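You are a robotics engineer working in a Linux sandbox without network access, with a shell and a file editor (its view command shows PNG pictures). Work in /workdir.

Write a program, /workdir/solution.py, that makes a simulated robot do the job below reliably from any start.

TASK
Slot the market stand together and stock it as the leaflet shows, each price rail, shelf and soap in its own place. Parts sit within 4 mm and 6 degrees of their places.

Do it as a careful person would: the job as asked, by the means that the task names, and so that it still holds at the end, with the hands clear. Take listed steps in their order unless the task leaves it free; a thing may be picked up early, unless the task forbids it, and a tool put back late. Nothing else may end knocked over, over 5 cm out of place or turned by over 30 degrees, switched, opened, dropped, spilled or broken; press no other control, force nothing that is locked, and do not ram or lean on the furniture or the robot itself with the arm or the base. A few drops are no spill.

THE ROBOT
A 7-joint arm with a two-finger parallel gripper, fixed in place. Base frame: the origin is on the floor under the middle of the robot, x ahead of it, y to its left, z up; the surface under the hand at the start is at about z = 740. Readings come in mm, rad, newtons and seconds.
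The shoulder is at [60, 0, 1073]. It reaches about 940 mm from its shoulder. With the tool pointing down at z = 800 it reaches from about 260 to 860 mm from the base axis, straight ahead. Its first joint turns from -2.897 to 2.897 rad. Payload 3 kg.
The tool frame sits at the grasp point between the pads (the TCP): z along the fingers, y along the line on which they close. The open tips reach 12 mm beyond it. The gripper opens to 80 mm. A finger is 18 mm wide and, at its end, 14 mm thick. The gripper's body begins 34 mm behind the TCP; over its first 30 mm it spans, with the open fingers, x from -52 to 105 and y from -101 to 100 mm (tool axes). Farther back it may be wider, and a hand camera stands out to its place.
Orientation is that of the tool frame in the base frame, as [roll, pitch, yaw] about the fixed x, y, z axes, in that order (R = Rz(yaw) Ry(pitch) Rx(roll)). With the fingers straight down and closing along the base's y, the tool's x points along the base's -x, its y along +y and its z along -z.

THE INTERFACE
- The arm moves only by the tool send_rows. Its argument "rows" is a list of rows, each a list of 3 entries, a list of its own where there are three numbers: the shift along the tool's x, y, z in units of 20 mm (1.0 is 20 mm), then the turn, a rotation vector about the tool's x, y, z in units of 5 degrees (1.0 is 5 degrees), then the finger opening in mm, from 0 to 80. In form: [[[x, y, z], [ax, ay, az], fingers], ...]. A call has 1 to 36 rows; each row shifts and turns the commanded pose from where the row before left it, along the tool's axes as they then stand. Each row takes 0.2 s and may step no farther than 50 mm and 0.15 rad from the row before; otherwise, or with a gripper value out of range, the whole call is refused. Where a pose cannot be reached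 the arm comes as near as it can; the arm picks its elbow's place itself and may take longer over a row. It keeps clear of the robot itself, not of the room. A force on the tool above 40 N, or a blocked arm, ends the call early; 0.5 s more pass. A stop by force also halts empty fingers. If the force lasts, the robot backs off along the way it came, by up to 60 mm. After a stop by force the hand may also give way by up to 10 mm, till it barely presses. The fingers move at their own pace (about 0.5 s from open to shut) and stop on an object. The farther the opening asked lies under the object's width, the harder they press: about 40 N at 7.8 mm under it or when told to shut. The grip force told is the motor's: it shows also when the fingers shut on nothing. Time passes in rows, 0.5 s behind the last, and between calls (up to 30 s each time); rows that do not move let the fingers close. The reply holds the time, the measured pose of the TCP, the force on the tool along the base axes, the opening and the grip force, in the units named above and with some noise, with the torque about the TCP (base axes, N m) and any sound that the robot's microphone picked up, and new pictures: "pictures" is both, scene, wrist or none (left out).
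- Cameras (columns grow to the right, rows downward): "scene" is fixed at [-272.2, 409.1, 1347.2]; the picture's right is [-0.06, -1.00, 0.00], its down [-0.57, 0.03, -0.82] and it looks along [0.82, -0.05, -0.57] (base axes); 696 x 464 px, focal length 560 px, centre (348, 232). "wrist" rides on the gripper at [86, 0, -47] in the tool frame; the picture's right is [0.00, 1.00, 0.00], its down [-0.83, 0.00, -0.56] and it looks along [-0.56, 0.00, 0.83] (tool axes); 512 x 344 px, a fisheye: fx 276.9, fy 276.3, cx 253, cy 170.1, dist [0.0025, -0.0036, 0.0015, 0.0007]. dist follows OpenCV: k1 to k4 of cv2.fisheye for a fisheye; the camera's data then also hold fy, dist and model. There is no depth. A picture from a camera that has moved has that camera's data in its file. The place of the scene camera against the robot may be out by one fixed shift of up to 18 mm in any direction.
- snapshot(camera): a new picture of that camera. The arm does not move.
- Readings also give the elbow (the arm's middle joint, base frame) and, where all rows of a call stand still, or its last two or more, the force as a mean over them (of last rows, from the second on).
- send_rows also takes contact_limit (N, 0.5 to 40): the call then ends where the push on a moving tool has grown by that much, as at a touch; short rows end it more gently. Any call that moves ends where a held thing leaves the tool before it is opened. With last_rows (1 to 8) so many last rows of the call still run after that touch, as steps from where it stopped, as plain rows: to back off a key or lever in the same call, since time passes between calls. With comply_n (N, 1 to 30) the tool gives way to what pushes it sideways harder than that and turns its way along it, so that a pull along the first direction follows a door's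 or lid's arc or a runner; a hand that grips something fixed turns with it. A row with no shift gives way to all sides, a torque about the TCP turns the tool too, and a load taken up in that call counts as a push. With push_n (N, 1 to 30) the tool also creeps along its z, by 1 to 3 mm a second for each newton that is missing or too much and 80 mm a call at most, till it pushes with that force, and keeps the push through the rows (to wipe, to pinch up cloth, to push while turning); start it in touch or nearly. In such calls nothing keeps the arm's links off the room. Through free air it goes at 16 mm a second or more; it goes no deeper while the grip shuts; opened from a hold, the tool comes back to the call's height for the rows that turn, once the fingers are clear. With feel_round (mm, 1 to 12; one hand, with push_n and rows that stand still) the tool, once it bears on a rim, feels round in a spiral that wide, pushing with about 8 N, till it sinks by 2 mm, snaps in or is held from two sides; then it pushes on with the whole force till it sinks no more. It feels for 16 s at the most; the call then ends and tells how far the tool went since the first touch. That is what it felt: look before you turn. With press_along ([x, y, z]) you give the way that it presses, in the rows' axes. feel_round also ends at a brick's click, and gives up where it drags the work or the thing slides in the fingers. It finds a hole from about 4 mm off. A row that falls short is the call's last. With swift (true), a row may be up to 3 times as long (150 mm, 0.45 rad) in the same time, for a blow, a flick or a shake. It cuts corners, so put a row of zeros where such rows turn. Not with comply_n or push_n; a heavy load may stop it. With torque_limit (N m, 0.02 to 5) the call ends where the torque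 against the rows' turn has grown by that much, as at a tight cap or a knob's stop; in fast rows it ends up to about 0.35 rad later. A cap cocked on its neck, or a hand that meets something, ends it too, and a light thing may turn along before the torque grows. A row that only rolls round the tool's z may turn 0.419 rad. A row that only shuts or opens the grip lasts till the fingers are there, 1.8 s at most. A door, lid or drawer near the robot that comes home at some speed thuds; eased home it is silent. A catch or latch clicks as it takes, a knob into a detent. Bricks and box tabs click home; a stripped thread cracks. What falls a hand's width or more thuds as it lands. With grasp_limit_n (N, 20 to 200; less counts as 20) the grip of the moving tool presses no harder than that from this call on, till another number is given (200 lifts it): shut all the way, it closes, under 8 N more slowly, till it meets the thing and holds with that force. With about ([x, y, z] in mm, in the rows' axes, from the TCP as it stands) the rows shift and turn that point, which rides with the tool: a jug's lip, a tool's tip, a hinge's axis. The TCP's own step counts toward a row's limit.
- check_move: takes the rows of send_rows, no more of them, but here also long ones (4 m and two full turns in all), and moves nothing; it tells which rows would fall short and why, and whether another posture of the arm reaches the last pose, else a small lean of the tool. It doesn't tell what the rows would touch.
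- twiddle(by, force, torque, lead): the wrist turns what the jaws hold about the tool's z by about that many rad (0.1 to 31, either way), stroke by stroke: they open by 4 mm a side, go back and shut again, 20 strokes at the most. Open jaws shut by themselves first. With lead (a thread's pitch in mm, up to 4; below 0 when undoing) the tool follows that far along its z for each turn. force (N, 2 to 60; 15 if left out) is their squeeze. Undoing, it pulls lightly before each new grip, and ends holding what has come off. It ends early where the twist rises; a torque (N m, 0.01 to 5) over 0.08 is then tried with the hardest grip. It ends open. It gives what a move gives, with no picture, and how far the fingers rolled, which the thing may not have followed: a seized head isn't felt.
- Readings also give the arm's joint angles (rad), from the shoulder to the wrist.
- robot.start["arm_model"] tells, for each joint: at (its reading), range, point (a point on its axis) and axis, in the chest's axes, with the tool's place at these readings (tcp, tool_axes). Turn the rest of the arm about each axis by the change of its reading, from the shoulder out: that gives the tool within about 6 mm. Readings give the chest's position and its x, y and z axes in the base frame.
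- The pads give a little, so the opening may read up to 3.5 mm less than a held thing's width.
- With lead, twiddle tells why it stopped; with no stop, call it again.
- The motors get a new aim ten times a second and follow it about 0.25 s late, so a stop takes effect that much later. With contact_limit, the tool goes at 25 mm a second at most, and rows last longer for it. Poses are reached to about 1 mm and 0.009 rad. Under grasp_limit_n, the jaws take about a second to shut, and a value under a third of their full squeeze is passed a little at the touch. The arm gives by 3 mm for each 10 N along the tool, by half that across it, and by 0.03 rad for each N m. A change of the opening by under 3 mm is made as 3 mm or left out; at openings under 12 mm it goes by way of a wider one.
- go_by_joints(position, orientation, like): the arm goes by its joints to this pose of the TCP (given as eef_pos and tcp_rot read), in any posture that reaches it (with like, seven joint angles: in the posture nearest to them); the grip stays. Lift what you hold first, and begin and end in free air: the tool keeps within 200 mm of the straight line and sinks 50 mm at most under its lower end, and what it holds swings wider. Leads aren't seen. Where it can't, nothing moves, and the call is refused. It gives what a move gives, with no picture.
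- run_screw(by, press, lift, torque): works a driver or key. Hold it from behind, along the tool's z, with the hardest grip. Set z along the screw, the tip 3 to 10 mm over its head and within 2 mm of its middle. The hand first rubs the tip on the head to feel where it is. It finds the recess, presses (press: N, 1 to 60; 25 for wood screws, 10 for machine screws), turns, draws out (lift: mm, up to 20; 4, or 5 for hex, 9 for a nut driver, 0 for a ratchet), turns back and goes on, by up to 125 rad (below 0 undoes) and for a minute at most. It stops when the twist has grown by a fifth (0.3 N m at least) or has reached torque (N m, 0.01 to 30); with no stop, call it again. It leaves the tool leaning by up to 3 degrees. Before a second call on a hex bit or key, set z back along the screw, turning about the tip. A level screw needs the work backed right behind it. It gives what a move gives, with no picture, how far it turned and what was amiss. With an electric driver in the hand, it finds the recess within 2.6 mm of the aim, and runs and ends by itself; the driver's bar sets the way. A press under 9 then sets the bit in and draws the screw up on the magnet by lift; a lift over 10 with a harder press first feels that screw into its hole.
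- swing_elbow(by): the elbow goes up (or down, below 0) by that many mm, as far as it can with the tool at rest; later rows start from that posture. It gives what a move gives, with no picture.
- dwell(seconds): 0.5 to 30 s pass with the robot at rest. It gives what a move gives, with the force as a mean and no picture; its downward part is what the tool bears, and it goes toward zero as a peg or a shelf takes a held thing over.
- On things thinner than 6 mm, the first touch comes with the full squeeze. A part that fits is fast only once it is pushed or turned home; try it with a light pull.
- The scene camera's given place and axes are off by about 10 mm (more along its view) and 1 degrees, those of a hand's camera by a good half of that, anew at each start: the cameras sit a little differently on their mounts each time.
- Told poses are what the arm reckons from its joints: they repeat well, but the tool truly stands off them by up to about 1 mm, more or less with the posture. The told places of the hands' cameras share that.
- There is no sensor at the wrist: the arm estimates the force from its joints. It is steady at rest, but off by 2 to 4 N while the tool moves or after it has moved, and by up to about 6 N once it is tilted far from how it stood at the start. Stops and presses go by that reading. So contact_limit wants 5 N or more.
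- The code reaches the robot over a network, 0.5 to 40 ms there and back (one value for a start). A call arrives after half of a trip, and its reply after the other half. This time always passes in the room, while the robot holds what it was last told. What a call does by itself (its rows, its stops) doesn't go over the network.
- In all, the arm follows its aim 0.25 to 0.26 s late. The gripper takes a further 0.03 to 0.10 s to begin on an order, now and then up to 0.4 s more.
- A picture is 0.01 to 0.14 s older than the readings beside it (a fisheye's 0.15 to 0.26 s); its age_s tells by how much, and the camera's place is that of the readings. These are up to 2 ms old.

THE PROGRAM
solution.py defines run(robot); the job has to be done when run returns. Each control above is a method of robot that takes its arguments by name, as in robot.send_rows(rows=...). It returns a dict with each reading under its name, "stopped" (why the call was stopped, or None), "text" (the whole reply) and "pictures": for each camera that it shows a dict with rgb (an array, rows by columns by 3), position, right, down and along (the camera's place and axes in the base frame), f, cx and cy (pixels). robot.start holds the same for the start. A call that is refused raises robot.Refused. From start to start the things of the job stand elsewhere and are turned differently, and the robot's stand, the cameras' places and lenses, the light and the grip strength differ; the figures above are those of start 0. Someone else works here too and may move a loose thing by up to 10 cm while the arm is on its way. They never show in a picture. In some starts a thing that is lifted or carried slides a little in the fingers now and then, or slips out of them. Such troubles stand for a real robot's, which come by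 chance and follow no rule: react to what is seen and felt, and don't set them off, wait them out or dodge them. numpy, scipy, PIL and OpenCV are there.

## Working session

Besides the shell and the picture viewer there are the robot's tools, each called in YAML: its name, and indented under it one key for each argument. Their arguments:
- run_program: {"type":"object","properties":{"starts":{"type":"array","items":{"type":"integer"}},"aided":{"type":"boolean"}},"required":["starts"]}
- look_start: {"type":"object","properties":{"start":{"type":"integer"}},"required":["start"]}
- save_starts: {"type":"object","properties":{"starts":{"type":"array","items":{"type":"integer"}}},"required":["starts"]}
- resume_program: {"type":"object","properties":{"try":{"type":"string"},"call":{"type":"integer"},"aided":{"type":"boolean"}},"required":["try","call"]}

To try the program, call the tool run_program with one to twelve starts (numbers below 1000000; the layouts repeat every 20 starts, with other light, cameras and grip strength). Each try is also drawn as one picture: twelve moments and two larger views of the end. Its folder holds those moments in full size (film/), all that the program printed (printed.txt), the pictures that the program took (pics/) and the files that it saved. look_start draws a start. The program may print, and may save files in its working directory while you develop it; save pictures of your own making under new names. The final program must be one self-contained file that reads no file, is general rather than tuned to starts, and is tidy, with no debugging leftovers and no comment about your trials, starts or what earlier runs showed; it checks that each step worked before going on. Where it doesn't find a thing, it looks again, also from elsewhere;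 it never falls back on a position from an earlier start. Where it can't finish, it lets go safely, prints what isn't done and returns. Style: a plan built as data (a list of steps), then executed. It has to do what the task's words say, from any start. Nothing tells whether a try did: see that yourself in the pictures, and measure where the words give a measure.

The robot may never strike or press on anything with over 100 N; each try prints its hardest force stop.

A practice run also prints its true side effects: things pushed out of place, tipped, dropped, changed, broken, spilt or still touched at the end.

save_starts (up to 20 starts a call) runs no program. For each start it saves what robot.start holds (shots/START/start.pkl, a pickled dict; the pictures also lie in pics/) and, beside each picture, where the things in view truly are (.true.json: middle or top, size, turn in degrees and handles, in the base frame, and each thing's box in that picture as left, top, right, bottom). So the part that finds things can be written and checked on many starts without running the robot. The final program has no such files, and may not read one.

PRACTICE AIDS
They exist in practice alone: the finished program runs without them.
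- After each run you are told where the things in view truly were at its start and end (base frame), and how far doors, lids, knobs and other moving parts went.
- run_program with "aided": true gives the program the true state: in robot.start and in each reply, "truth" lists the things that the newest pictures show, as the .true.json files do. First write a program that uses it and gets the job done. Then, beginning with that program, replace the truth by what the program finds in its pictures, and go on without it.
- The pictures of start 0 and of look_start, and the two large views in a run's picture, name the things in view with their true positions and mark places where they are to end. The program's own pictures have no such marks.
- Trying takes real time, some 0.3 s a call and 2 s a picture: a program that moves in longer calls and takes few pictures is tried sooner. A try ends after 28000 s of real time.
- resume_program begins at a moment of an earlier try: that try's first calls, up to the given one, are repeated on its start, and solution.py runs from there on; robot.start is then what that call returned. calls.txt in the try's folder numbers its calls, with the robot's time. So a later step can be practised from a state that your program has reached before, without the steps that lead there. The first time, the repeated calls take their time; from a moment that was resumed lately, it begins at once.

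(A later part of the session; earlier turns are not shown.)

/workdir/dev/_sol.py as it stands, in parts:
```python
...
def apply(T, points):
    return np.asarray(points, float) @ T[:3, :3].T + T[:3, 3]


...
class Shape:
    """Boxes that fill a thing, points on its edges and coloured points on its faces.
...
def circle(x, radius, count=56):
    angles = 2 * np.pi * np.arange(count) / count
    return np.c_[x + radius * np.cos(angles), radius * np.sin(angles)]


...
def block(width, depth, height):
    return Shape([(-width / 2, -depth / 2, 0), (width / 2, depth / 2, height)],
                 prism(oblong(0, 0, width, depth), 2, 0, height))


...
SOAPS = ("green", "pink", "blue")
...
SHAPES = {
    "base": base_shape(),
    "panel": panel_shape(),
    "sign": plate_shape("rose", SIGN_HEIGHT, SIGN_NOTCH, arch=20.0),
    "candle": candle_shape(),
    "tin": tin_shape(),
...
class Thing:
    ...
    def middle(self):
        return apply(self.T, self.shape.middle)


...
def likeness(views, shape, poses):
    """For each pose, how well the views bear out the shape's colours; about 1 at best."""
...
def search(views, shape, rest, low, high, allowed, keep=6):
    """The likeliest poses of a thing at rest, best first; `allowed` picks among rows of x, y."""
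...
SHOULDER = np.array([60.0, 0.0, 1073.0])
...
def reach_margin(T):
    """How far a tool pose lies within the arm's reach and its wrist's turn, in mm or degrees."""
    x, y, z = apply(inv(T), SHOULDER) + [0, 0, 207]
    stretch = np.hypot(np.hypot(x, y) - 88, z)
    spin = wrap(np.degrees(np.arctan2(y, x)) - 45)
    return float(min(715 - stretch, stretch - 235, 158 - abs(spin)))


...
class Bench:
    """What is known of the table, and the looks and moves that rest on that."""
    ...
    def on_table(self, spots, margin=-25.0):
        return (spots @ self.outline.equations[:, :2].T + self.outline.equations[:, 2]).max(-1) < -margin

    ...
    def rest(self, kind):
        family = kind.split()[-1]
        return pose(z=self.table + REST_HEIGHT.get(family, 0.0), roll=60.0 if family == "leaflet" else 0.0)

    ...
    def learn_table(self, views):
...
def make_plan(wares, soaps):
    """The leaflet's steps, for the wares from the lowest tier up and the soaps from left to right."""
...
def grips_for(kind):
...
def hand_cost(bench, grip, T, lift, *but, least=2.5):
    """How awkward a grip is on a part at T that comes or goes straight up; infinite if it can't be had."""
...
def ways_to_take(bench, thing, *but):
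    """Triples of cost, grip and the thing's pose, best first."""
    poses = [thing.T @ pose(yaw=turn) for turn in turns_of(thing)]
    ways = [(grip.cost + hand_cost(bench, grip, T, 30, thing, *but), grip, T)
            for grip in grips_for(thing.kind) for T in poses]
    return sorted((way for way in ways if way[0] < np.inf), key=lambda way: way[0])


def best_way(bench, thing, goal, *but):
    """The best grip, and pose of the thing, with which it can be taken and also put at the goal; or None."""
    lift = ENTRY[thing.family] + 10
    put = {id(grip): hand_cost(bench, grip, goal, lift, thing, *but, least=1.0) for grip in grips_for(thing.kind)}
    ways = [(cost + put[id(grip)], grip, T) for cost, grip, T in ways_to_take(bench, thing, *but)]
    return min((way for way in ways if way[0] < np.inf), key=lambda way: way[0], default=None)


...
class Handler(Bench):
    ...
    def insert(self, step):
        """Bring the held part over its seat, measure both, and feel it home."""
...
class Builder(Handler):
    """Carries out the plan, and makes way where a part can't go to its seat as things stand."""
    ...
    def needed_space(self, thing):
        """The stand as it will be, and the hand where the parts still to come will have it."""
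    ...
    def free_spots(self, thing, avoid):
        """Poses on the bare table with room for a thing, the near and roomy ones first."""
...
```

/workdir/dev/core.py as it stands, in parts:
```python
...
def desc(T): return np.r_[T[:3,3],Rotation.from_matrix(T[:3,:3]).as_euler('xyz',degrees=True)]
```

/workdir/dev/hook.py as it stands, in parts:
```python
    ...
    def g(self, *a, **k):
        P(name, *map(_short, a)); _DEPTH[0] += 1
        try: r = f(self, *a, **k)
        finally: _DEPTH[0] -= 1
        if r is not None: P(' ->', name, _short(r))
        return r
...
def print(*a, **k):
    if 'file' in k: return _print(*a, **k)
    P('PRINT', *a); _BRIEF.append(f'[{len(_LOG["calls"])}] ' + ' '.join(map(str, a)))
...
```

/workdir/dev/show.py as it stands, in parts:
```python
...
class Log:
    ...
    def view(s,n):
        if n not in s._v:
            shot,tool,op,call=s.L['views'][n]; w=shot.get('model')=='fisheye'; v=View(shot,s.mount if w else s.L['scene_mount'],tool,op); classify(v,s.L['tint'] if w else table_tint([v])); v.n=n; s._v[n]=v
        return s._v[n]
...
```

```bash
cd /workdir; cat src/g_grips.py src/h_hand.py
```

```text
# ---------------------------------------------------------------- the plan and the grips

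# How far above its seat a part is clear of it.
ENTRY = {"panel": 15.0, "rail": 34.0, "sign": 36.0, "shelf": 8.0, "candle": 4.0, "soap": 4.0, "tin": 4.0}
GOODS = ("candle", "soap", "tin")
LOOSE = (*GOODS, "sign")              # what can stand on the bare table


@dataclass(eq=False)
class Step:
    kind: str
    place: str
    seat: np.ndarray                  # in the base's frame
    guides: tuple                     # the parts that form the seat
    thing: Thing = None


def make_plan(wares, soaps):
    """The leaflet's steps, for the wares from the lowest tier up and the soaps from left to right."""
    tiers = {ware: (name, pose(0, y, GROOVE_FLOOR + z))
             for ware, name, y, z in zip(wares, ("lowest", "middle", "top"), RISERS, TREADS)}
    plan = [Step("panel", f"{side} groove", pose(x, 0, GROOVE_FLOOR), ("base",))
            for side, x in (("left", -GROOVE_X), ("right", GROOVE_X))]
    plan += [Step(f"{ware} rail", f"{name} slots", tier @ pose(0, SLOT_AT, -RAIL_HEIGHT), ("panel",))
             for ware, (name, tier) in tiers.items()]
    plan += [Step(f"{ware} shelf", f"{name} tabs", tier @ pose(0, TAB_AT), ("panel", f"{ware} rail"))
             for ware, (name, tier) in tiers.items()]
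    plan += [Step("sign", "posts", pose(0, POST_SLOT_Y, GROOVE_FLOOR + POST_SLOT_FLOOR - SIGN_NOTCH), ("panel",))]
    goods = {"candle": ["candle"] * 2, "soap": [f"{colour} soap" for colour in soaps], "tin": ["tin"] * 3}
    for ware, kinds in goods.items():
        name, tier = tiers[ware]
        plan += [Step(kind, f"pocket {i + 1} of the {name} shelf", tier @ pose(x, TAB_AT, POCKET_FLOOR),
                      (f"{ware} shelf",)) for i, (kind, x) in enumerate(zip(kinds, POCKETS[ware]))]
    return plan


@dataclass
class Grip:
    T: np.ndarray                     # the tool's pose in the part's frame
    width: float
    opening: float                    # before the grip and after it
    cost: float = 0.0
    force: float = 200.0


@cache
def grips_for(kind):
    family = kind.split()[-1]
    if family == "panel":
        grips = [Grip(hand_pose((0, y + TAB_AT, z - 3), 90, lean), 6, 26, (131 - z) / 20 + lean / 20)
                 for y, z in zip(RISERS, TREADS) for lean in (20, 28, 35, 42)]
        panel = [Thing(kind, SHAPES[kind], np.eye(4))]
        return [grip for grip in grips if clearance(hand_shape(26), grip.T, panel) > 6]
    if family in ("rail", "sign"):
        z = RAIL_HEIGHT - 5 if family == "rail" else SIGN_HEIGHT - 9
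        return [Grip(hand_pose((x, 0, z), heading), 6, 18) for x, heading in ((-37, 0), (37, 180))]
    if kind == "candle shelf":
        return [Grip(hand_pose((x, 0, FINGER_TIP + 2), heading), 50, 62) for x, heading in ((-37, 0), (37, 180))]
    if family == "shelf":
        y, wall, opening = (-20.9, 8.3, 20) if kind == "tin shelf" else (-18.0, 14.1, 22)
        return [Grip(hand_pose((0, y, POCKET_FLOOR + FINGER_TIP + 0.6), heading), wall, opening) for heading in (0, 180)]
    width, _, height = SHAPES[kind].high - SHAPES[kind].low
    z = max(height - 6, 20.5)
    grips = [Grip(hand_pose((0, 0, z), 90, lean), width, width + 8, abs(lean - 15) / 10, 25) for lean in (0, 8, 15, 22)]
    if family == "soap":
        grips += [Grip(hand_pose((0, 0, z), 0, lean), 20, 30, 2, 25) for lean in (0, 15)]
    return grips


def turns_of(thing):
    """The turns about the upright that leave a thing looking the same."""
    if thing.shape.round:
        return range(0, 360, 15)
    return (0, 180) if thing.family in ("soap", "shelf") else (0,)


def hand_cost(bench, grip, T, lift, *but, least=2.5):
    """How awkward a grip is on a part at T that comes or goes straight up; infinite if it can't be had."""
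    tool = T @ grip.T
    reach = min(reach_margin(tool), reach_margin(raised(tool, lift)))
    if reach < 0:
        return np.inf
    cost = 15 / (reach + 4)
    for dz in (0, 6, 20, 45):
        room = bench.room(hand_shape(round(grip.opening)), raised(tool, dz), *but)
        if room < least:
            return np.inf
        cost += 8 / (room + 1)
    return cost


def ways_to_take(bench, thing, *but):
    """Triples of cost, grip and the thing's pose, best first."""
    poses = [thing.T @ pose(yaw=turn) for turn in turns_of(thing)]
    ways = [(grip.cost + hand_cost(bench, grip, T, 30, thing, *but), grip, T)
            for grip in grips_for(thing.kind) for T in poses]
    return sorted((way for way in ways if way[0] < np.inf), key=lambda way: way[0])


def best_way(bench, thing, goal, *but):
    """The best grip, and pose of the thing, with which it can be taken and also put at the goal; or None."""
    lift = ENTRY[thing.family] + 10
    put = {id(grip): hand_cost(bench, grip, goal, lift, thing, *but, least=1.0) for grip in grips_for(thing.kind)}
    ways = [(cost + put[id(grip)], grip, T) for cost, grip, T in ways_to_take(bench, thing, *but)]
    return min((way for way in ways if way[0] < np.inf), key=lambda way: way[0], default=None)


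def reachable(kind, T, margin):
    lift = ENTRY[kind.split()[-1]] + 10
    return any(min(reach_margin(T @ grip.T), reach_margin(raised(T @ grip.T, lift))) > margin
               for grip in grips_for(kind))


def hook_poses(tip):
    """Tool poses that lean toward the robot, with the fingers' lowest edge at the origin of `tip`."""
    poses = [hand_pose((0, 0, 0), heading, lean) for heading, lean in ((-90, -20), (-90, -30), (-90, -40), (90, 15))]
    return [tip @ shifted(T, -min(apply(T, [(-9, 0, FINGER_TIP), (9, 0, FINGER_TIP)]), key=lambda p: p[2]))
            for T in poses]


# ---------------------------------------------------------------- measuring, taking and putting

NUDGES = ((0, 0), (0, 0), (4, 0), (-4, 0))


class Handler(Bench):
    """Takes parts and puts them down, by eye and by feel."""

    def stand(self):
        return [thing for thing in self.besides() if thing.seat is not None]

    def loose(self, *but):
        return [thing for thing in self.besides(*but) if thing.family in LOOSE and thing.seat is None]

    def fit_stand(self, views, parts, sigma, span=np.zeros(6)):
        shape = joined([(part.shape, part.seat) for part in parts])
        held = [Thing("held", self.held.shape, views[-1].tool @ self.hold)] if self.held else []
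        return fit_widely(views, shape, self.base.T, sigma, span, self.besides(*parts) + held)

    def move_stand(self, T):
        for part in self.stand():
            part.T = T @ part.seat

    def measure_stand(self, views):
        """Note where the stand is now; look for it if it has been moved."""
        fit = self.fit_stand(views, self.stand(), RESTING * [0.6, 0.6, 1, 1, 1, 0.3])
        if fit.share < 0.75:
            fit = self.fit_stand(views, self.stand(), RESTING, ASTRAY)
        if not fit.good:
            views = [self.look_at(self.base.middle, turn, 60, 380) for turn in (-30, 30)]
            shape = joined([(part.shape, part.seat) for part in self.stand()])
            known, near = self.base.T, self.base.T[:2, 3]
            for _, T in search(views, shape, pose(z=self.table), near - 135, near + 135, self.on_table):
                self.move_stand(turned_like(T, known))
                fit = self.fit_stand(views, self.stand(), RESTING, ASTRAY)
                if fit.good:
                    break
            else:
                self.move_stand(known)
                raise Trouble("the stand can't be made out")
        self.move_stand(upright(fit.T, self.table))

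    def measure(self, thing, views, span=ASTRAY):
        """Note where a thing at rest is now; False if the views don't show it there."""
        fit = fit_widely(views, thing.shape, thing.T, RESTING, span, self.besides(thing))
        if fit.good and fit.share > 0.7:
            thing.T = fit.T
            return True
        return False

    def measure_hold(self, view, grip):
        """Note how the held part sits between the fingers, where it may have slid or swung."""
        closing = abs(grip.T[:3, 1]) > 0.7
        sigma = spread_of(*np.where(closing, 0.3, 1.5), *np.where(closing, 1.5, 0.2))
        if self.held.family == "shelf":
            sigma[3] = np.radians(1.0)
        hand = Thing("hand", hand_shape(round(view.opening)), np.eye(4))
        fit = fit_widely([view.from_tool(), self.scene().from_tool()], self.held.shape, self.hold, sigma,
                         spread_of(*12 * ~closing, *10 * closing), [hand], grip.T[:3, 3])
        if fit.good:
            self.hold = fit.T

    def find_again(self, thing):
        """Look for a thing round where it was last known; if it isn't there, note it as missing."""
        for turn, dip in ((0, 75), (60, 60), (-60, 60)):
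            T = self.spot(thing.kind, [self.look_at(thing.middle, turn, dip, 330)], thing)
            if T is not None:
                thing.T = T if thing.family == "panel" else turned_like(T, thing.T)
                return
        self.things.remove(thing)
        self.missing.append(thing.kind)

    def take(self, thing, grip, T):
        """Look at a thing from just above it, grip it and lift it."""
        thing.T, views = T, []
        for height, opening in ((85, 80), (32, grip.opening)):
            self.arm.grip(opening)
            self.travel(nearest_reached(raised(thing.T @ grip.T, height)))
            views.append(self.picture())
            if not self.measure(thing, views, ASTRAY * (len(views) == 1)):
                self.find_again(thing)
                raise Trouble(f"the {thing.kind} isn't where it was")
        goal = thing.T @ grip.T
        self.arm.line(raised(goal, 24))
        if not self.arm.feel(goal, 3.0) and gap(self.arm.tool, goal) > 2.5:
            raise Trouble(f"the fingers met something on their way to the {thing.kind}")
        self.arm.settle(goal)
        if not -4.5 < self.arm.grip(0, grip.force) - grip.width < 2.5:
            self.arm.grip(grip.opening)
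            raise Trouble(f"the fingers missed the {thing.kind}")
        slide = (inv(goal) @ self.arm.tool)[:3, 3] * [1, 0, 1]
        self.held, self.hold, self.grasp = thing, inv(grip.T @ pose(*slide)), grip
        self.arm.least_opening = grip.width / 2
        if not self.arm.rise(30, 6.0):
            raise Trouble(f"the {thing.kind} didn't come up")

    def lower(self, goal, entry):
        """Feel the held part down to the pose `goal`, from `entry` above it; True once it is there."""
        tool = goal @ inv(self.hold)
        if gap(self.arm.tool, tool) > entry + 20:
            self.travel(raised(tool, entry + 8))
        self.arm.settle(raised(tool, entry + 2))
        self.arm.feel(raised(tool, -4), 1.5)
        if self.arm.tool[2, 3] - tool[2, 3] > 1.8:
            self.arm.feel_round()
        return self.arm.tool[2, 3] - tool[2, 3] < max(2.8, min(entry / 3, 6.0))

    def let_go(self):
        self.arm.rise(0.7)
        thing, self.held = self.held, None
        thing.T = self.arm.tool @ self.hold
        self.arm.grip(self.grasp.opening)
        self.arm.rise(35)

    def insert(self, step):
        """Bring the held part over its seat, measure both, and feel it home."""
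        entry = ENTRY[self.held.family]
        guides = [part for part in self.stand() if part.kind in step.guides]
        for height, nudge in [(50, None), *((8, nudge) for nudge in NUDGES)]:
            self.travel(nearest_reached(raised(self.base.T @ step.seat, entry + height) @ inv(self.hold)))
            view = self.picture()
            self.measure_hold(view, self.grasp)
            self.measure_stand([view])
            if nudge:
                fit = self.fit_stand([view], guides, spread_of(1, 1, 0.3, 0.1, 0.1, 0.3))
                goal = (fit.T if fit.good else self.base.T) @ step.seat
                if self.lower(goal @ pose(*nudge), entry):
                    return self.let_go()
                self.arm.rise(entry + 8 - (self.arm.tool @ self.hold - goal)[2, 3], 6.0)
        raise Trouble(f"the {step.kind} doesn't go in")

    def set_down(self, spot):
        """Stand the held part on the table or in its rack."""
        thing = self.held
        self.travel(nearest_reached(raised(spot, 60) @ inv(self.hold)))
        self.measure_hold(self.picture(), self.grasp)
        self.lower(spot, 4.0 if spot[2, 3] < self.table + 2 else 18.0)
        self.let_go()
        thing.T = upright(thing.T, spot[2, 3])

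    def sits(self, thing, views):
        """Whether the views show a part in its seat; if not, note where they show it."""
        fit = fit_widely(views, thing.shape, thing.T, spread_of(3, 3, 3, 3, 3, 3), np.zeros(6), self.besides(thing))
        off = untwist(inv(thing.T) @ fit.T) * [1, 1, 1, 1, 1, not thing.shape.round]
        if fit.good and np.linalg.norm(off[:3]) < 3 and np.linalg.norm(off[3:]) < np.radians(4.5):
            return True
        thing.T, thing.seat = fit.T, None
        return False

    def drag(self, thing, tip, opening, distance):
        """Hook the fingers in at `tip`, a pose on the thing, and draw it that far toward the robot."""
        pull = -distance * tip[:3, 1]
        grips = [Grip(T, 0, opening) for T in hook_poses(np.eye(4))]
        costs = [hand_cost(self, grip, tip, 25, least=-1.0) for grip in grips]
        if min(costs) == np.inf:
            raise Trouble(f"the {thing.kind} is out of reach")
        goal = tip @ grips[int(np.argmin(costs))].T
        self.arm.grip(opening)
        self.travel(raised(goal, 25))
        self.arm.settle(raised(goal, 18))
        if not self.arm.feel(goal, 1.0, 6.0):
            self.arm.rise(1.2)
        self.arm.feel(shifted(self.arm.tool, pull), 3.0, 25.0)
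        self.arm.line(shifted(self.arm.tool, 3 * tip[:3, 1] + 35 * UP), 8.0)
        self.arm.grip(80)
```

```bash
cd /workdir; cat src/i_job.py dev/hook.py dev/build.py dev/show.py dev/core.py; nproc; free -g
```

```text
# ---------------------------------------------------------------- doing the job


class Builder(Handler):
    """Carries out the plan, and makes way where a part can't go to its seat as things stand."""

    def __init__(self, robot):
        super().__init__(robot)
        self.plan = []

    def needed_space(self, thing):
        """The stand as it will be, and the hand where the parts still to come will have it."""
        parts, hands = [], []
        for step in self.plan:
            parts.append(Thing(step.kind, SHAPES[step.kind], self.base.T @ step.seat))
            if step.thing is None and parts[-1].family not in LOOSE:
                starts = [other.T for other in self.besides(thing) if other.kind == step.kind]
                hands += [Thing("hand", hand_shape(30), T @ grip.T)
                          for T in (parts[-1].T, *starts) for grip in grips_for(step.kind)]
        return parts, hands

    def free_spots(self, thing, avoid):
        """Poses on the bare table with room for a thing, the near and roomy ones first."""
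        points = np.vstack([apply(other.T, other.shape.skin) for other in (*self.besides(thing), *avoid)])
        taken = cKDTree(points[points[:, 2] < self.table + thing.shape.high[2] + 10, :2])
        spots = lattice((*self.base.T[:2, 3] - 520, -180), (*self.base.T[:2, 3] + 520, 160), 20)
        spots = spots[self.on_table(spots[:, :2], 25) & (np.linalg.norm(spots[:, :2] - SHOULDER[:2], axis=1) < 800)]
        poses = turned_to(pose(z=self.table), spots)
        foot = lattice(thing.shape.low * [1, 1, 0], thing.shape.high * [1, 1, 0], 25)
        feet = apply_each(poses, foot)[..., :2]
        room = taken.query(feet, distance_upper_bound=50)[0].min(1).clip(max=50) * self.on_table(feet, 15).all(1)
        cost = np.linalg.norm(spots[:, :2] - thing.T[:2, 3], axis=1) - 8 * room
        return poses[room > 14][np.argsort(cost[room > 14])]

    def set_aside(self, thing, keep_clear=()):
        """Stand a thing on a free spot of the table from which it can go to its seat."""
        step = next(step for step in self.plan if step.kind == thing.kind and step.thing is None)
        parts, hands = self.needed_space(thing)
        for _, grip, T in ways_to_take(self, thing)[:3]:
            for spot in self.free_spots(thing, [*hands, *keep_clear])[:600]:
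                if hand_cost(self, grip, spot, 30, thing, least=4.0) < np.inf:
                    way = best_way(self, Thing(thing.kind, thing.shape, spot), self.base.T @ step.seat, thing)
                    if way and clearance(hand_shape(round(way[1].opening)), way[2] @ way[1].T, parts) > 8:
                        self.take(thing, grip, T)
                        return self.set_down(spot)
        raise Trouble(f"the {thing.kind} can't be set aside")

    def draw_shelf_nearer(self, shelf):
        """Slide a shelf along its bars until the hand can reach down on it."""
        if not self.measure(shelf, [self.look_at(shelf.middle)]):
            self.find_again(shelf)
        T, others = toward_robot(shelf.T), [thing for thing in self.besides(shelf) if thing.family != "rack"]
        distance = 5
        while (not reachable(shelf.kind, T @ pose(y=-distance), 14)
               and clearance(shelf.shape, T @ pose(y=-distance - 5), others) > 5 and distance < 110):
            distance += 5
        pocket = min(POCKETS[shelf.kind.split()[0]], key=abs)
        self.drag(shelf, T @ pose(pocket, -3, POCKET_FLOOR + 0.5), 0, distance + 6)
        shelf.T = T @ pose(y=-distance)

    def place_base(self):
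        """Choose the stand's front, and draw the base nearer if a seat is out of reach."""
        def pull_needed(T):
            along = toward_robot(T)[:3, 1]
            return next((d for d in range(0, 70, 5) if all(
                reachable(step.kind, shifted(T, -d * along) @ step.seat, 10) for step in self.plan)), 70)

        def cost(T):
            aside = abs(wrap(yaw_of(T) + 90 - bearing_of(T[:3, 3])))
            blocked = sum(min(hand_cost(self, grip, T @ step.seat, 30, *self.loose(), least=1.0)
                              for grip in grips_for(step.kind)) == np.inf for step in self.plan)
            return aside / 5 + pull_needed(T) + 5 * blocked + 500 * (aside > 115)

        self.move_stand(min((self.base.T @ pose(yaw=turn) for turn in (0, 180)), key=cost))
        distance = pull_needed(self.base.T)
        if distance:
            T = toward_robot(self.base.T)
            after = Thing("base", self.base.shape, shifted(self.base.T, -distance * T[:3, 1]))
            for thing in self.loose():
                if clearance(thing.shape, thing.T, [after]) < 8:
                    self.set_aside(thing, [after])
            self.measure_stand([self.look_at(self.base.middle)])
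            T = toward_robot(self.base.T)
            depth = apply(inv(T) @ self.base.T, self.base.shape.skin)[:, 1].max()
            self.drag(self.base, T @ pose(0, depth + 13, 9), 80, distance + 7)
            self.move_stand(shifted(self.base.T, -distance * T[:3, 1]))
            self.measure_stand([self.look_at(self.base.middle)])

    def make_way(self, thing, goal):
        """Do something about a thing that can't be taken to its seat as it stands."""
        if thing.family == "shelf" and not reachable(thing.kind, toward_robot(thing.T), 4):
            return self.draw_shelf_nearer(thing)
        if thing.family in GOODS and ways_to_take(self, thing):
            return self.set_aside(thing)
        loose = self.loose(thing)
        way = best_way(self, thing, goal, *loose) or next(iter(ways_to_take(self, thing, *loose)), None)
        if way:
            hands = [Thing("hand", hand_shape(round(way[1].opening)), T @ way[1].T) for T in (way[2], goal)]
            for other in sorted(loose, key=lambda other: clearance(other.shape, other.T, hands))[:1]:
                return self.set_aside(other, hands)
        raise Trouble(f"the {thing.kind} can't be reached")

    def attempt(self, step):
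        """Put a step's part in its seat, or do the next thing that this needs."""
        if step.kind in self.missing:
            self.find_kit([])
        goal = self.base.T @ step.seat
        things = [thing for thing in self.things if thing.kind == step.kind and thing.seat is None]
        if not things:
            raise Trouble(f"no {step.kind} is to be seen")
        ways = [(*way, thing) for thing in things for way in [best_way(self, thing, goal)] if way]
        if not ways:
            return self.make_way(things[0], goal)
        _, grip, T, thing = min(ways, key=lambda way: way[0])
        self.take(thing, grip, T)
        self.insert(step)
        step.thing, thing.seat, thing.T = thing, step.seat, self.base.T @ step.seat
        self.arm.grip(80)
        self.check([step], [self.look_at(thing.middle, 25, 55, 260)])

    def check(self, steps, views):
        """Take back the steps whose parts the views don't show in their seats."""
        self.measure_stand(views)
        for step in steps:
            if not self.sits(step.thing, views):
                print(f"The {step.kind} doesn't sit right.")
                step.thing = None

    def recover(self):
        """Get the hand free after trouble, and see where its part has gone."""
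        thing = self.held
        if thing and not self.arm.empty:
            self.arm.rise(20, 6.0)
            self.set_down(thing.T)
        elif thing:
            self.held, thing.T = None, upright(self.arm.tool @ self.hold, self.table)
            self.arm.grip(self.grasp.opening)
            self.arm.rise(40)
            self.arm.grip(80)
            self.find_again(thing)
        else:
            self.arm.rise(40)

    def carry_out(self):
        """Do the first step that isn't done, until all are and a last look confirms it."""
        troubled, tries = False, {step: 0 for step in self.plan}
        while troubled or any(step.thing is None for step in self.plan):
            step = next((step for step in self.plan if step.thing is None), self.plan[-1])
            tries[step] += 1
            if tries[step] > 14:
                raise Trouble(f"the {step.kind} can't be put in place")
            try:
                if troubled:
                    self.recover()
                    troubled = False
                else:
                    self.attempt(step)
                if all(step.thing for step in self.plan):
                    self.check(self.plan, [self.look_at(self.base.middle + 90 * UP, turn, 55, 330) for turn in (-25, 25)])
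            except Trouble as trouble:
                print(f"{step.kind}: {trouble}")
                troubled = True

    def withdraw(self):
        """Set down what is still held, and take the hand clear."""
        if self.held and not self.arm.empty:
            self.arm.feel(raised(self.arm.tool, self.table - self.arm.tool[2, 3]), 4.0, 6.0)
        self.held = None
        self.arm.grip(min(80.0, self.arm.reading["opening"] + 12))
        self.arm.rise(60)
        self.travel(from_polar(450, to_polar(self.arm.tool)[1], TABLE + 380, 0, 0, 0))


def run(robot):
    builder = Builder(robot)
    try:
        builder.plan = make_plan(*builder.read_leaflet(builder.survey()))
        builder.place_base()
        builder.carry_out()
    except Trouble as trouble:
        print(f"Giving up: {trouble}")
    with suppress(Trouble):
        builder.withdraw()
    undone = [f"{step.kind} ({step.place})" for step in builder.plan if step.thing is None]
    if builder.plan and not undone:
        print("The stand is built and stocked.")
    else:
        print("Not done:", ", ".join(undone) or "the whole stand")


# ======== dev hook (not in the final program)
import pickle, time, traceback, functools, io
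np.set_printoptions(precision=2, suppress=True, linewidth=200)
_LOG = {'views': [], 'fits': [], 'calls': []}
_OUT = io.StringIO(); _B = [None]; _DEPTH = [0]; _BRIEF = []
def P(*a):
    t = _B[0].arm.reading.get('time_s', 0) if _B[0] else 0
    print(f'[{len(_LOG["calls"])} {t:.0f}s]' + ' ' * _DEPTH[0], *a, file=_OUT)
def _d(T): return np.r_[T[:3, 3], Rotation.from_matrix(T[:3, :3]).as_euler('xyz', degrees=True)]
def _short(a):
    if isinstance(a, (Thing, Step)): return a.kind
    if isinstance(a, Grip): return 'grip' + str(_d(a.T @ DOWN).round())
    if isinstance(a, np.ndarray) and a.shape == (4, 4): return str(_d(a).round(1))
    if isinstance(a, View): return f'v{a.n}'
    if isinstance(a, (list, tuple)): return '[' + ','.join(_short(x) for x in a[:8]) + ']'
    return str(a)
def _trace(cls, name):
    f = getattr(cls, name)
    @functools.wraps(f)
    def g(self, *a, **k):
        P(name, *map(_short, a)); _DEPTH[0] += 1
        try: r = f(self, *a, **k)
        finally: _DEPTH[0] -= 1
        if r is not None: P(' ->', name, _short(r))
        return r
    setattr(cls, name, g)
for _n in TRACE:
    if hasattr(Builder, _n): _trace(Builder, _n)
_fit = fit_widely
def fit_widely(views, shape, T, sigma, span, others=(), about=None):
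    r = _fit(views, shape, T, sigma, span, others, about)
    if _B[0].plan or len(shape.boxes) == 1 and not shape.paint:
        name = next((n for n, s in SHAPES.items() if s is shape), 'stand')
        hand = np.allclose(views[0].tool, np.eye(4))
        piv = shape.middle * [1, 1, 0] if about is None else about; D = pose(*-piv) @ inv(T) @ r.T @ pose(*piv)
        P(f'fit#{len(_LOG["fits"])}', name, 'HELD' if hand else '', _short(views), f'share {r.share:.2f} n {r.count} moved', _d(D).round(1))
        _LOG['fits'].append(dict(name=name, views=[v.n for v in views], hand=hand, T0=T, T=r.T, sigma=sigma, span=span, k=dict(about=about), share=r.share, D=_d(D),
                                 shape=(shape.boxes, shape.edges.astype(np.float32)) if name == 'stand' else None, others=[(o.kind, o.T.copy(), o.shape.boxes) for o in others]))
    return r
_scene = Bench.scene
def _scene2(self, shot=None):
    v = _scene(self, shot); v.n = len(_LOG['views']); _LOG['views'].append((shot or self.robot.shot, v.tool, v.opening, len(_LOG['calls']))); return v
Bench.scene = _scene2
_round = Arm.feel_round
def _round2(self):
    t0 = self.tool; s0 = self.reading['time_s']; _round(self)
    P('ROUND', (self.tool - t0)[:3, 3].round(1), 'rot', round(turn_between(self.tool, t0), 1), f"{self.reading['time_s'] - s0:.0f}s", str(self.reading['stopped'])[17:70])
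Arm.feel_round = _round2
_pic = Bench.picture
def _picture(self):
    v = _pic(self); v.n = len(_LOG['views']); _LOG['views'].append((self.robot.shot, v.tool, v.opening, len(_LOG['calls']))); return v
Bench.picture = _picture
_feel = Arm.feel
def _feel2(self, goal, *a, **k):
    t0 = self.tool; r = _feel(self, goal, *a, **k)
    P('feel free' if r else 'feel TOUCH', 'end-goal', (self.tool[:3, 3] - goal[:3, 3]).round(1), 'F', self.reading['force']); return r
Arm.feel = _feel2
_grip = Arm.grip
def _grip2(self, *a, **k):
    r = _grip(self, *a, **k)
    if a[0] == 0: P('grip', a, '->', r, self.reading['finger_force'], 'F', self.reading['force'])
    return r
Arm.grip = _grip2
class _Proxy:
    def __init__(s, r): s.r = r; s.start = r.start; s.Refused = r.Refused
    def __getattr__(s, n):
        def call(**k):
            r = getattr(s.r, n)(**k)
            _LOG['calls'].append((n, k, {x: y for x, y in r.items() if x != 'pictures'}))
            if n == 'snapshot':
                s.shot = dict(r['pictures'][k['camera']])
            else:
                txt = r.get('text', '')
                if r.get('stopped') and 'contact_limit' not in k and 'feel_round' not in k or 'out of reach' in txt or 'sound' in txt.lower() or 'heard' in txt.lower():
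                    P('!!', r.get('stopped'), '|', ' '.join(l for l in txt.splitlines() if any(w in l.lower() for w in ('reach', 'sound', 'heard', 'stop')))[:300])
            return r
        return call
_init = Builder.__init__
def _init2(self, robot): _init(self, robot); _B[0] = self
Builder.__init__ = _init2
_print = print
def print(*a, **k):
    if 'file' in k: return _print(*a, **k)
    P('PRINT', *a); _BRIEF.append(f'[{len(_LOG["calls"])}] ' + ' '.join(map(str, a)))
_run = run
def run(robot):
    t0 = time.time()
    try: _run(_Proxy(robot))
    except Exception:
        P(traceback.format_exc()); _BRIEF.append(traceback.format_exc()[-500:])
    b = _B[0]
    _LOG.update(scene_mount=b.scene_mount, mount=b.mount, tint=b.tint, table=b.table, things=[(t.kind, t.T, t.seat) for t in b.things], outline=b.outline and b.outline.points[b.outline.vertices], scene=robot.start['pictures']['scene'])
    pickle.dump(_LOG, open('log.pkl', 'wb')); open('trace.txt', 'w').write(_OUT.getvalue())
    _print('\n'.join(_BRIEF)[-900:]); _print(f'done {sum(s.thing is not None for s in b.plan)}/17 calls {len(_LOG["calls"])} pics {len(_LOG["views"])} real {time.time() - t0:.0f}s')
import glob,sys
src=''.join(open(f).read() for f in sorted(glob.glob('/workdir/src/*.py')))
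if 'final' not in sys.argv:
    src+='\nTRACE='+repr('survey find_kit read_leaflet place_base attempt take insert sits lower set_aside set_down drag draw_shelf_nearer make_way find_again recover inspect press_home right_up'.split())+'\n'+open('/workdir/dev/hook.py').read()
    for a in sys.argv[1:]: src+='\n'+open(a).read()
open('/workdir/solution.py','w').write(src.rstrip()+'\n')
compile(src,'solution.py','exec'); print(len(src.splitlines()),'lines')
"""python dev/show.py RUN [fN | vN | fN:x0,y0,x1,y1]... -> v/show.png   (fN/gN: first/last view's overlay of fit N; vN: plain view)"""
import sys,glob,pickle
sys.path.insert(0,'/workdir/dev')
from core import *
class Log:
    def __init__(s,run):
        s.dir=sorted(glob.glob(f'/workdir/runs/{run}*'))[0]; s.L=pickle.load(open(s.dir+'/log.pkl','rb')); s.mount=s.L['mount']; s._v={}
    def view(s,n):
        if n not in s._v:
            shot,tool,op,call=s.L['views'][n]; w=shot.get('model')=='fisheye'; v=View(shot,s.mount if w else s.L['scene_mount'],tool,op); classify(v,s.L['tint'] if w else table_tint([v])); v.n=n; s._v[n]=v
        return s._v[n]
    def fit(s,n):
        f=s.L['fits'][n]
        shape=SHAPES[f['name']] if f['name']!='stand' else Shape(f['shape'][0],f['shape'][1].astype(float))
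        views=[s.view(i).from_tool() if f['hand'] else s.view(i) for i in f['views']]
        others=[Thing(k,Shape(b,np.zeros((0,6,3))),T) for k,T,b in f['others']]
        return f,shape,views,others
if __name__=='__main__':
    G=Log(sys.argv[1]); ims=[]; cols=2; sc=2
    for a in sys.argv[2:]:
        if a.startswith('c='): cols=int(a[2:]); continue
        if a.startswith('s='): sc=int(a[2:]); continue
        crop=None
        if ':' in a: a,c=a.split(':'); crop=[int(x) for x in c.split(',')]
        if a[0]=='v': im=overlay(G.view(int(a[1:])),[],sc=sc,crop=crop)
        else:
            f,shape,views,others=G.fit(int(a[1:])); im=overlay(views[0 if a[0]=='f' else -1],[(shape,f['T'],others)],sc=sc,crop=crop)
        cv2.putText(im,a,(5,20),0,0.7,(0,255,255),2); ims.append(im)
    mont(ims,'/workdir/v/show.png',min(cols,len(ims)),1)
import glob,sys,pickle,os
src=''.join(open(f).read() for f in sorted(glob.glob('/workdir/src/*.py')))
open('/workdir/dev/_sol.py','w').write(src)
sys.path.insert(0,'/workdir/dev')
from _sol import *
import _sol
from mont import mont
np.set_printoptions(precision=2,suppress=True,linewidth=170)
def toolpose(r):
    T=np.eye(4); T[:3,:3]=Rotation.from_euler('xyz',r['tcp_rot']).as_matrix(); T[:3,3]=r['eef_pos']; return T
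def load(run,mount=None):
    L=pickle.load(open(f'/workdir/runs/{run}/log.pkl','rb')); mount=np.zeros(6) if mount is None else mount
    out={}
    for t,r in L:
        if 'wrist' in r['pictures']:
            q=r.get('last',r); out[t]=View(r['pictures']['wrist'],mount,toolpose(q),q['opening'])
    return out,L,mount
def overlay(v,items,sc=2,gam=0.75,crop=None,mask=False):
    im=(255*(v.rgb/255.)**gam).astype(np.uint8)[...,::-1].copy()
    if mask: im[v.hand_mask(0.0)]//=2
    im=cv2.resize(im,None,fx=sc,fy=sc,interpolation=cv2.INTER_CUBIC)
    for shape,T,others in items:
        e,room=visible_edges(v,shape,T,others)
        if not len(e): continue
        uv=v.project(apply(T,e[:,0])); q,n,w=match_edges(v,e,room,T,2)
        for u,qq,ww in zip(uv,q,w):
            ok=ww>0 and np.linalg.norm(u-qq)<1
            cv2.circle(im,(int((u[0]+.5)*sc),int((u[1]+.5)*sc)),1,(0,255,0) if ok else (0,0,255),-1)
    if crop: im=im[crop[1]*sc:crop[3]*sc,crop[0]*sc:crop[2]*sc]
    return im
def desc(T): return np.r_[T[:3,3],Rotation.from_matrix(T[:3,:3]).as_euler('xyz',degrees=True)]
2
               total        used        free      shared  buff/cache   available
Mem:               3           0           3           0           0           3
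Swap:              0           0           0
```

```bash
cd /workdir; cat > dev/t21.py <<'E'
import sys; sys.path.insert(0,'/workdir/dev')
from show import *
G=Log('010_start12')
views=[G.view(i) for i in (1,2,3)]
class R: start={'eef_pos':[0,0,0],'tcp_rot':[0,0,0],'opening':80}
b=Bench(R); b.learn_table(views)
print(b.tint, G.L['tint'])
corners=b.outline.points[b.outline.vertices]; print(corners.min(0),corners.max(0))
f=search(views,SHAPES['base'],b.rest('base'),corners.min(0)-25,corners.max(0)+25,lambda s:b.on_table(s))
for s,T in f:
    print(round(s,2),desc(T),[ (c,round(float(likeness(views,Shape(SHAPES['base'].boxes,SHAPES['base'].edges,[(c,p,1.0)]),T[None])[0]),2)) for c,p,w in SHAPES['base'].paint])
E
python dev/t21.py; cat runs/010_start0/trace.txt | tail -30; ls runs/010_start12
```

```text
[-0.09  0.03  4.9 ] [-0.09  0.03  4.91]
[   9.49 -140.54] [1131.1   916.94]
1.38 [536.34 378.79 740.     0.     0.   -38.76] [('walnut', 0.86), ('dark', 0.17), ('table', 0.66)]
1.32 [514.85 420.96 740.     0.     0.    52.18] [('walnut', 0.8), ('dark', 0.01), ('table', 0.74)]
1.29 [542.21 397.26 740.     0.     0.   -38.62] [('walnut', 0.85), ('dark', 0.29), ('table', 0.51)]
1.29 [ 580.49  369.19  740.      0.      0.   -127.95] [('walnut', 0.76), ('dark', 0.04), ('table', 0.74)]
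1.26 [517.2  364.67 740.     0.     0.   139.02] [('walnut', 0.84), ('dark', 0.23), ('table', 0.5)]
1.22 [ 566.47  347.87  740.      0.      0.   -128.96] [('walnut', 0.68), ('dark', 0.17), ('table', 0.71)]
[145 244s] recover
[146 246s] attempt tin rail
[146 246s]  make_way tin rail [547.  334.2 762.6   0.    0.  -44.9]
[146 246s]   set_aside sign [hand,hand]
[146 246s] PRINT tin rail: the sign can't be set aside
[146 246s] recover
[147 248s] attempt tin rail
[147 248s]  make_way tin rail [547.  334.2 762.6   0.    0.  -44.9]
[147 248s]   set_aside sign [hand,hand]
[147 248s] PRINT tin rail: the sign can't be set aside
[147 248s] recover
[148 251s] attempt tin rail
[148 251s]  make_way tin rail [547.  334.2 762.6   0.    0.  -44.9]
[148 251s]   set_aside sign [hand,hand]
[148 251s] PRINT tin rail: the sign can't be set aside
[148 251s] recover
[149 253s] attempt tin rail
[149 253s]  make_way tin rail [547.  334.2 762.6   0.    0.  -44.9]
[149 253s]   set_aside sign [hand,hand]
[149 253s] PRINT tin rail: the sign can't be set aside
[149 253s] recover
[150 256s] attempt tin rail
[150 256s]  make_way tin rail [547.  334.2 762.6   0.    0.  -44.9]
[150 256s]   set_aside sign [hand,hand]
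[150 256s] PRINT tin rail: the sign can't be set aside
[150 256s] recover
[151 256s]  !! None | out of reach, approached as far as the arm can: row 2 (row 2: the arm is stretched; short by 4.0 mm and 0.0 rad)
[151 258s] PRINT Giving up: the tin rail can't be put in place
[154 259s] !! None | out of reach, approached as far as the arm can: row 1 (row 1: the arm is stretched; short by 9.0 mm and 0.0 rad)
[155 263s] PRINT Not done: tin rail (lowest slots), soap rail (middle slots), candle rail (top slots), tin shelf (lowest tabs), soap shelf (middle tabs), candle shelf (top tabs), sign (posts), candle (pocket 1 of the top shelf), candle (pocket 2 of the top shelf), green soap (pocket 1 of the middle shelf), pink soap (pocket 2 of the middle shelf), blue soap (pocket 3 of the middle shelf), tin (pocket 1 of the lowest shelf), tin (pocket 2 of the lowest shelf), tin (pocket 3 of the lowest shelf)
calls.txt
film
film.png
log.pkl
pics
printed.txt
solution.py
trace.txt
```

```bash
cd /workdir; cat > dev/state.py <<'E'
"""Rebuild a Builder from a run's final log."""
import sys; sys.path.insert(0,'/workdir/dev')
from show import *
class R: start={'eef_pos':[400,300,1000],'tcp_rot':[np.pi,0,np.pi],'opening':80}
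def rebuild(G):
    b=Builder(R); L=G.L; b.table=L['table']; b.tint=L['tint']; b.mount=G.mount; b.outline=ConvexHull(L['outline'])
    prev=None
    for k,T,seat in L['things']:
        if k=='rack':
            sh={'panel':block(90,200,20),'rail':block(240,30,12),'sign':block(240,30,12),'shelf':block(124,80,13)}[prev]
        else: sh=SHAPES[k]; prev=k.split()[-1]
        b.things.append(Thing(k,sh,T,seat))
    b.base=b.things[0]; b.plan=make_plan(('tin','soap','candle'),SOAPS)
    for s in b.plan:
        for t in b.things:
            if t.kind==s.kind and t.seat is not None and np.allclose(t.seat,s.seat): s.thing=t
    return b
def plot(b,extra=(),name='/workdir/v/show.png'):
    im=np.full((900,900,3),255,np.uint8); c=b.base.T[:2,3]
    def px(p): return np.c_[450-(p[:,1]-c[1])*.75,450-(p[:,0]-c[0])*.75].astype(np.int32)
    cv2.polylines(im,[px(b.outline.points[b.outline.vertices])],True,(200,100,0),1)
    cv2.circle(im,tuple(px(SHOULDER[None])[0]),int(804*.75),(0,200,0),1)
    for t,col in [(t,(0,0,0)) for t in b.things]+[(t,(0,0,255)) for t in extra]:
        for u in px(apply(t.T,t.shape.skin)): cv2.circle(im,tuple(u),0,col,-1)
        if t.kind not in('rack','hand'): cv2.putText(im,t.kind,tuple(px(t.middle[None])[0]),0,0.4,(255,0,0),1)
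    cv2.imwrite(name,im)
E
cat > dev/t22.py <<'E'
from state import *
G=Log('010_start0'); b=rebuild(G)
thing=next(t for t in b.things if t.kind=='sign')
step=next(s for s in b.plan if s.kind=='sign')
parts,hands=b.needed_space(thing)
ways=ways_to_take(b,thing); print(len(ways))
spots=b.free_spots(thing,hands); print(len(spots))
n=[0,0,0]
for _,grip,T in ways[:3]:
  for spot in spots[:600]:
    if hand_cost(b,grip,spot,30,thing,least=4.0)<np.inf:
        n[0]+=1
        way=best_way(b,Thing(thing.kind,thing.shape,spot),b.base.T@step.seat,thing)
        if way: n[1]+=1
print(n, [reach_margin(b.base.T@step.seat@g.T) for g in grips_for('sign')])
plot(b,[Thing('s',thing.shape,s) for s in spots[:3]])
E
cd dev; python t22.py; head -40 ../runs/010_start0/trace.txt
```

```text
2
8
[4, 4, 0] [28.551579385595062, 40.88174555357239]
[0 0s] survey
[24 34s]  grip (0,) -> 0.0 30.3 F [0.6, -2.1, -0.6]
[26 43s]  feel TOUCH end-goal [ 0.   0.2 37.8] F [1.9, 0.0, -1.8]
[29 46s]  find_kit [v1,v2,v3,v4,v5,v6,v7]
[47 113s]  fit#0 stand  [v0] share 0.87 n 2607 moved [ -7.  -20.9  -2.   -0.4   0.3   0. ]
[47 113s]  -> survey [v1,v2,v3,v4,v5,v6,v7]
[47 113s] read_leaflet [v1,v2,v3,v4,v5,v6,v7]
[47 113s]  -> read_leaflet [[tin,soap,candle],[green,pink,blue]]
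[47 113s] place_base
[47 113s] attempt panel
[47 113s]  take panel grip[  0.  39. 128.   0. -28.  90.] [781.9 268.6 745.1  -0.1  -0.1 -60.7]
[52 124s]   fit#1 panel  [v14] share 0.88 n 162 moved [-0.2 -0.9  0.   0.  -0.1 -0.2]
[57 128s]   fit#2 panel  [v14,v15] share 0.84 n 310 moved [ 0.2  0.2  0.1 -0.  -0.   0.1]
[59 132s]   feel free end-goal [ 0.   0.1 -1.5] F [2.1, 0.3, -1.8]
[65 137s]   grip (0, 200.0) -> 6.0 39.2 F [-0.7, 2.2, -2.1]
[66 139s]  insert panel
[70 144s]   fit#3 panel HELD [v16,v17] share 0.91 n 367 moved [-0.9 -0.   0.1  0.1 -0.  -0.1]
[70 144s]   fit#4 stand  [v16] share 1.00 n 119 moved [ 0.  -0.1  0.   0.  -0.   0.1]
[74 147s]   fit#5 panel HELD [v18,v19] share 0.87 n 340 moved [ 0.2  0.2 -0.2 -0.1  0.   0.1]
[74 147s]   fit#6 stand  [v18] share 1.00 n 114 moved [ 0.   0.4  0.2  0.  -0.  -0.1]
[74 147s]   fit#7 stand  [v18] share 1.00 n 114 moved [-0.   0.   0.1  0.  -0.  -0. ]
[74 147s]   lower [536.6 460.  745.7   0.   -0.  -45. ] 15.0
[79 156s]    feel TOUCH end-goal [-0.   0.   4.2] F [0.4, 0.1, -0.4]
[79 156s]    -> lower True
[88 165s]  fit#8 stand  [v20] share 0.88 n 527 moved [-0.  -0.2 -0.3 -0.1  0.  -0. ]
[88 165s]  sits panel [v20]
[88 165s]   fit#9 panel  [v20] share 0.80 n 277 moved [ 0.2 -0.5  0.4 -0.2  0.   0.1]
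[88 165s]   -> sits True
[88 165s] attempt panel
[88 165s]  take panel grip[  0.  39. 128.   0. -28.  90.] [807.4 223.2 745.2  -0.1  -0.1 -60.7]
[93 172s]   fit#10 panel  [v21] share 0.89 n 165 moved [-0.1 -0.5  0.2  0.  -0.1 -0.3]
[98 176s]   fit#11 panel  [v21,v22] share 0.86 n 320 moved [-0.  -0.1  0.2  0.  -0.  -0. ]
[100 179s]   feel free end-goal [0.3 0.5 0.2] F [0.2, -0.3, -2.3]
[106 185s]   grip (0, 200.0) -> 6.0 40.5 F [0.9, 0.0, 0.5]
[107 187s]  insert panel
[111 191s]   fit#12 panel HELD [v23,v24] share 0.89 n 364 moved [-0.7  0.2 -0.3 -0.2 -0.1 -0.1]
[111 191s]   fit#13 stand  [v23] share 0.88 n 158 moved [-0.4 -0.2  0.1 -0.   0.   0.1]
[115 194s]   fit#14 panel HELD [v25,v26] share 0.89 n 355 moved [ 0.1  0.4 -0.4 -0.1  0.1  0.1]
[115 194s]   fit#15 stand  [v25] share 0.98 n 125 moved [ 0.4 -0.   0.1  0.   0.   0.1]
[115 194s]   fit#16 stand  [v25] share 1.00 n 75 moved [ 0.   0.2  0.   0.   0.  -0. ]
```

View /workdir/v/show.png

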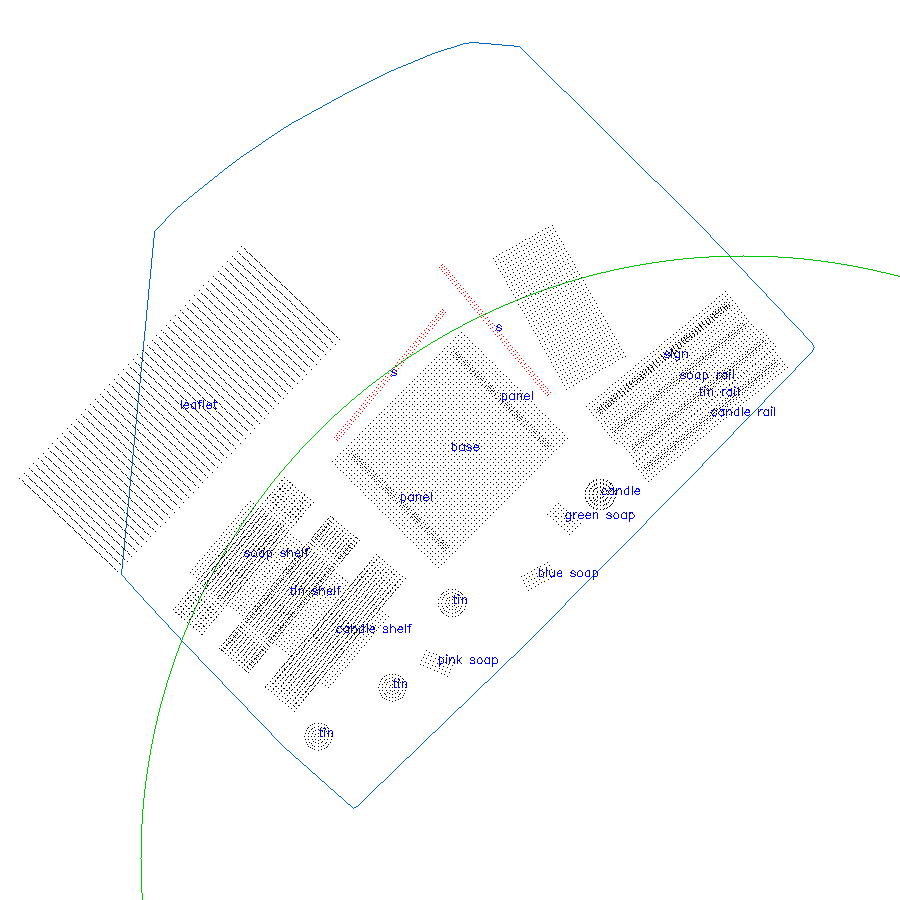

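```bash
cd /workdir; grep -n "set_aside\|set_down\|take \|sits" runs/010_start5/trace.txt | head -40; python dev/show.py 010_start0 v21 v22 v20 v27 c=2 s=2
```

```text
11:[29 48s]  take panel grip[  0.  39. 128.   0. -28.  90.] [705.  281.9 744.5   0.   -0.  -47.5]
27:[71 141s]  sits panel [v14]
29:[71 141s]   -> sits True
31:[71 141s]  take panel grip[  0.  39. 128.   0. -28.  90.] [740.1 243.5 744.5   0.   -0.  -47.5]
46:[112 187s]  sits panel [v21]
48:[112 187s]   -> sits True
51:[112 187s]   set_aside sign [hand,hand]
52:[112 187s]    take sign grip[ 37.   0.  71.   0.  -0. 180.] [664.3 118.4 744.8   0.3  -0.  -52.7]
57:[131 209s]    set_down [ 827.7  171.6  740.5    0.     0.  -120. ]
63:[145 226s]  take tin rail grip[ 37.   0.  29.   0.  -0. 180.] [611.7  78.6 744.2   0.3   0.  -52.6]
78:[186 279s]  sits tin rail [v32]
80:[186 279s]   -> sits True
82:[186 279s]  take soap rail grip[ 37.   0.  29.   0.  -0. 180.] [637.4  98.5 744.5   0.    0.  -52.8]
97:[227 332s]  sits soap rail [v39]
99:[227 332s]   -> sits True
101:[227 332s]  take candle rail grip[ 37.   0.  29.   0.  -0. 180.] [585.3  58.3 744.1  -0.   -0.  -52.7]
117:[269 384s]  sits candle rail [v46]
119:[269 384s]   -> sits True
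121:[269 384s]  take tin shelf grip[  0. -21.  18.   0.  -0. 180.] [335.5 614.5 754.7  -0.   -0.1 -43.6]
136:[310 435s]  sits tin shelf [v53]
138:[310 435s]   -> sits False
141:[310 435s]  take tin shelf grip[  0. -21.  18.   0.  -0. 180.] [478.4 369.2 796.1   4.5   0.2 -48.7]
156:[349 479s]  sits tin shelf [v60]
158:[349 479s]   -> sits True
160:[349 479s]  take soap shelf grip[  0. -18.  18.   0.  -0. 180.] [390.3 672.3 755.2  -0.    0.  -43.6]
175:[390 531s]  sits soap shelf [v67]
177:[390 531s]   -> sits True
179:[390 531s]  take candle shelf grip[ 37.   0.  14.   0.  -0. 180.] [280.4 556.3 754.9   0.   -0.1 -43.6]
194:[431 579s]  sits candle shelf [v74]
196:[431 579s]   -> sits False
199:[431 579s]  take candle shelf grip[ 37.   0.  14.   0.  -0. 180.] [556.5 437.6 876.2   4.7   0.1 -48.9]
214:[472 623s]  sits candle shelf [v81]
216:[472 623s]   -> sits False
219:[472 623s]  take candle shelf grip[ 37.   0.  14.   0.  -0. 180.] [557.  437.5 876.2   4.7   0.2 -49. ]
235:[514 684s]  sits candle shelf [v88]
237:[514 684s]   -> sits False
240:[514 684s]  take candle shelf grip[ 37.   0.  14.   0.  -0. 180.] [556.2 437.9 876.3   4.6   0.1 -48.4]
255:[555 728s]  sits candle shelf [v95]
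257:[555 728s]   -> sits False
260:[555 728s]  take candle shelf grip[ 37.   0.  14.   0.  -0. 180.] [556.4 438.  876.2   4.7   0.1 -48.5]
```

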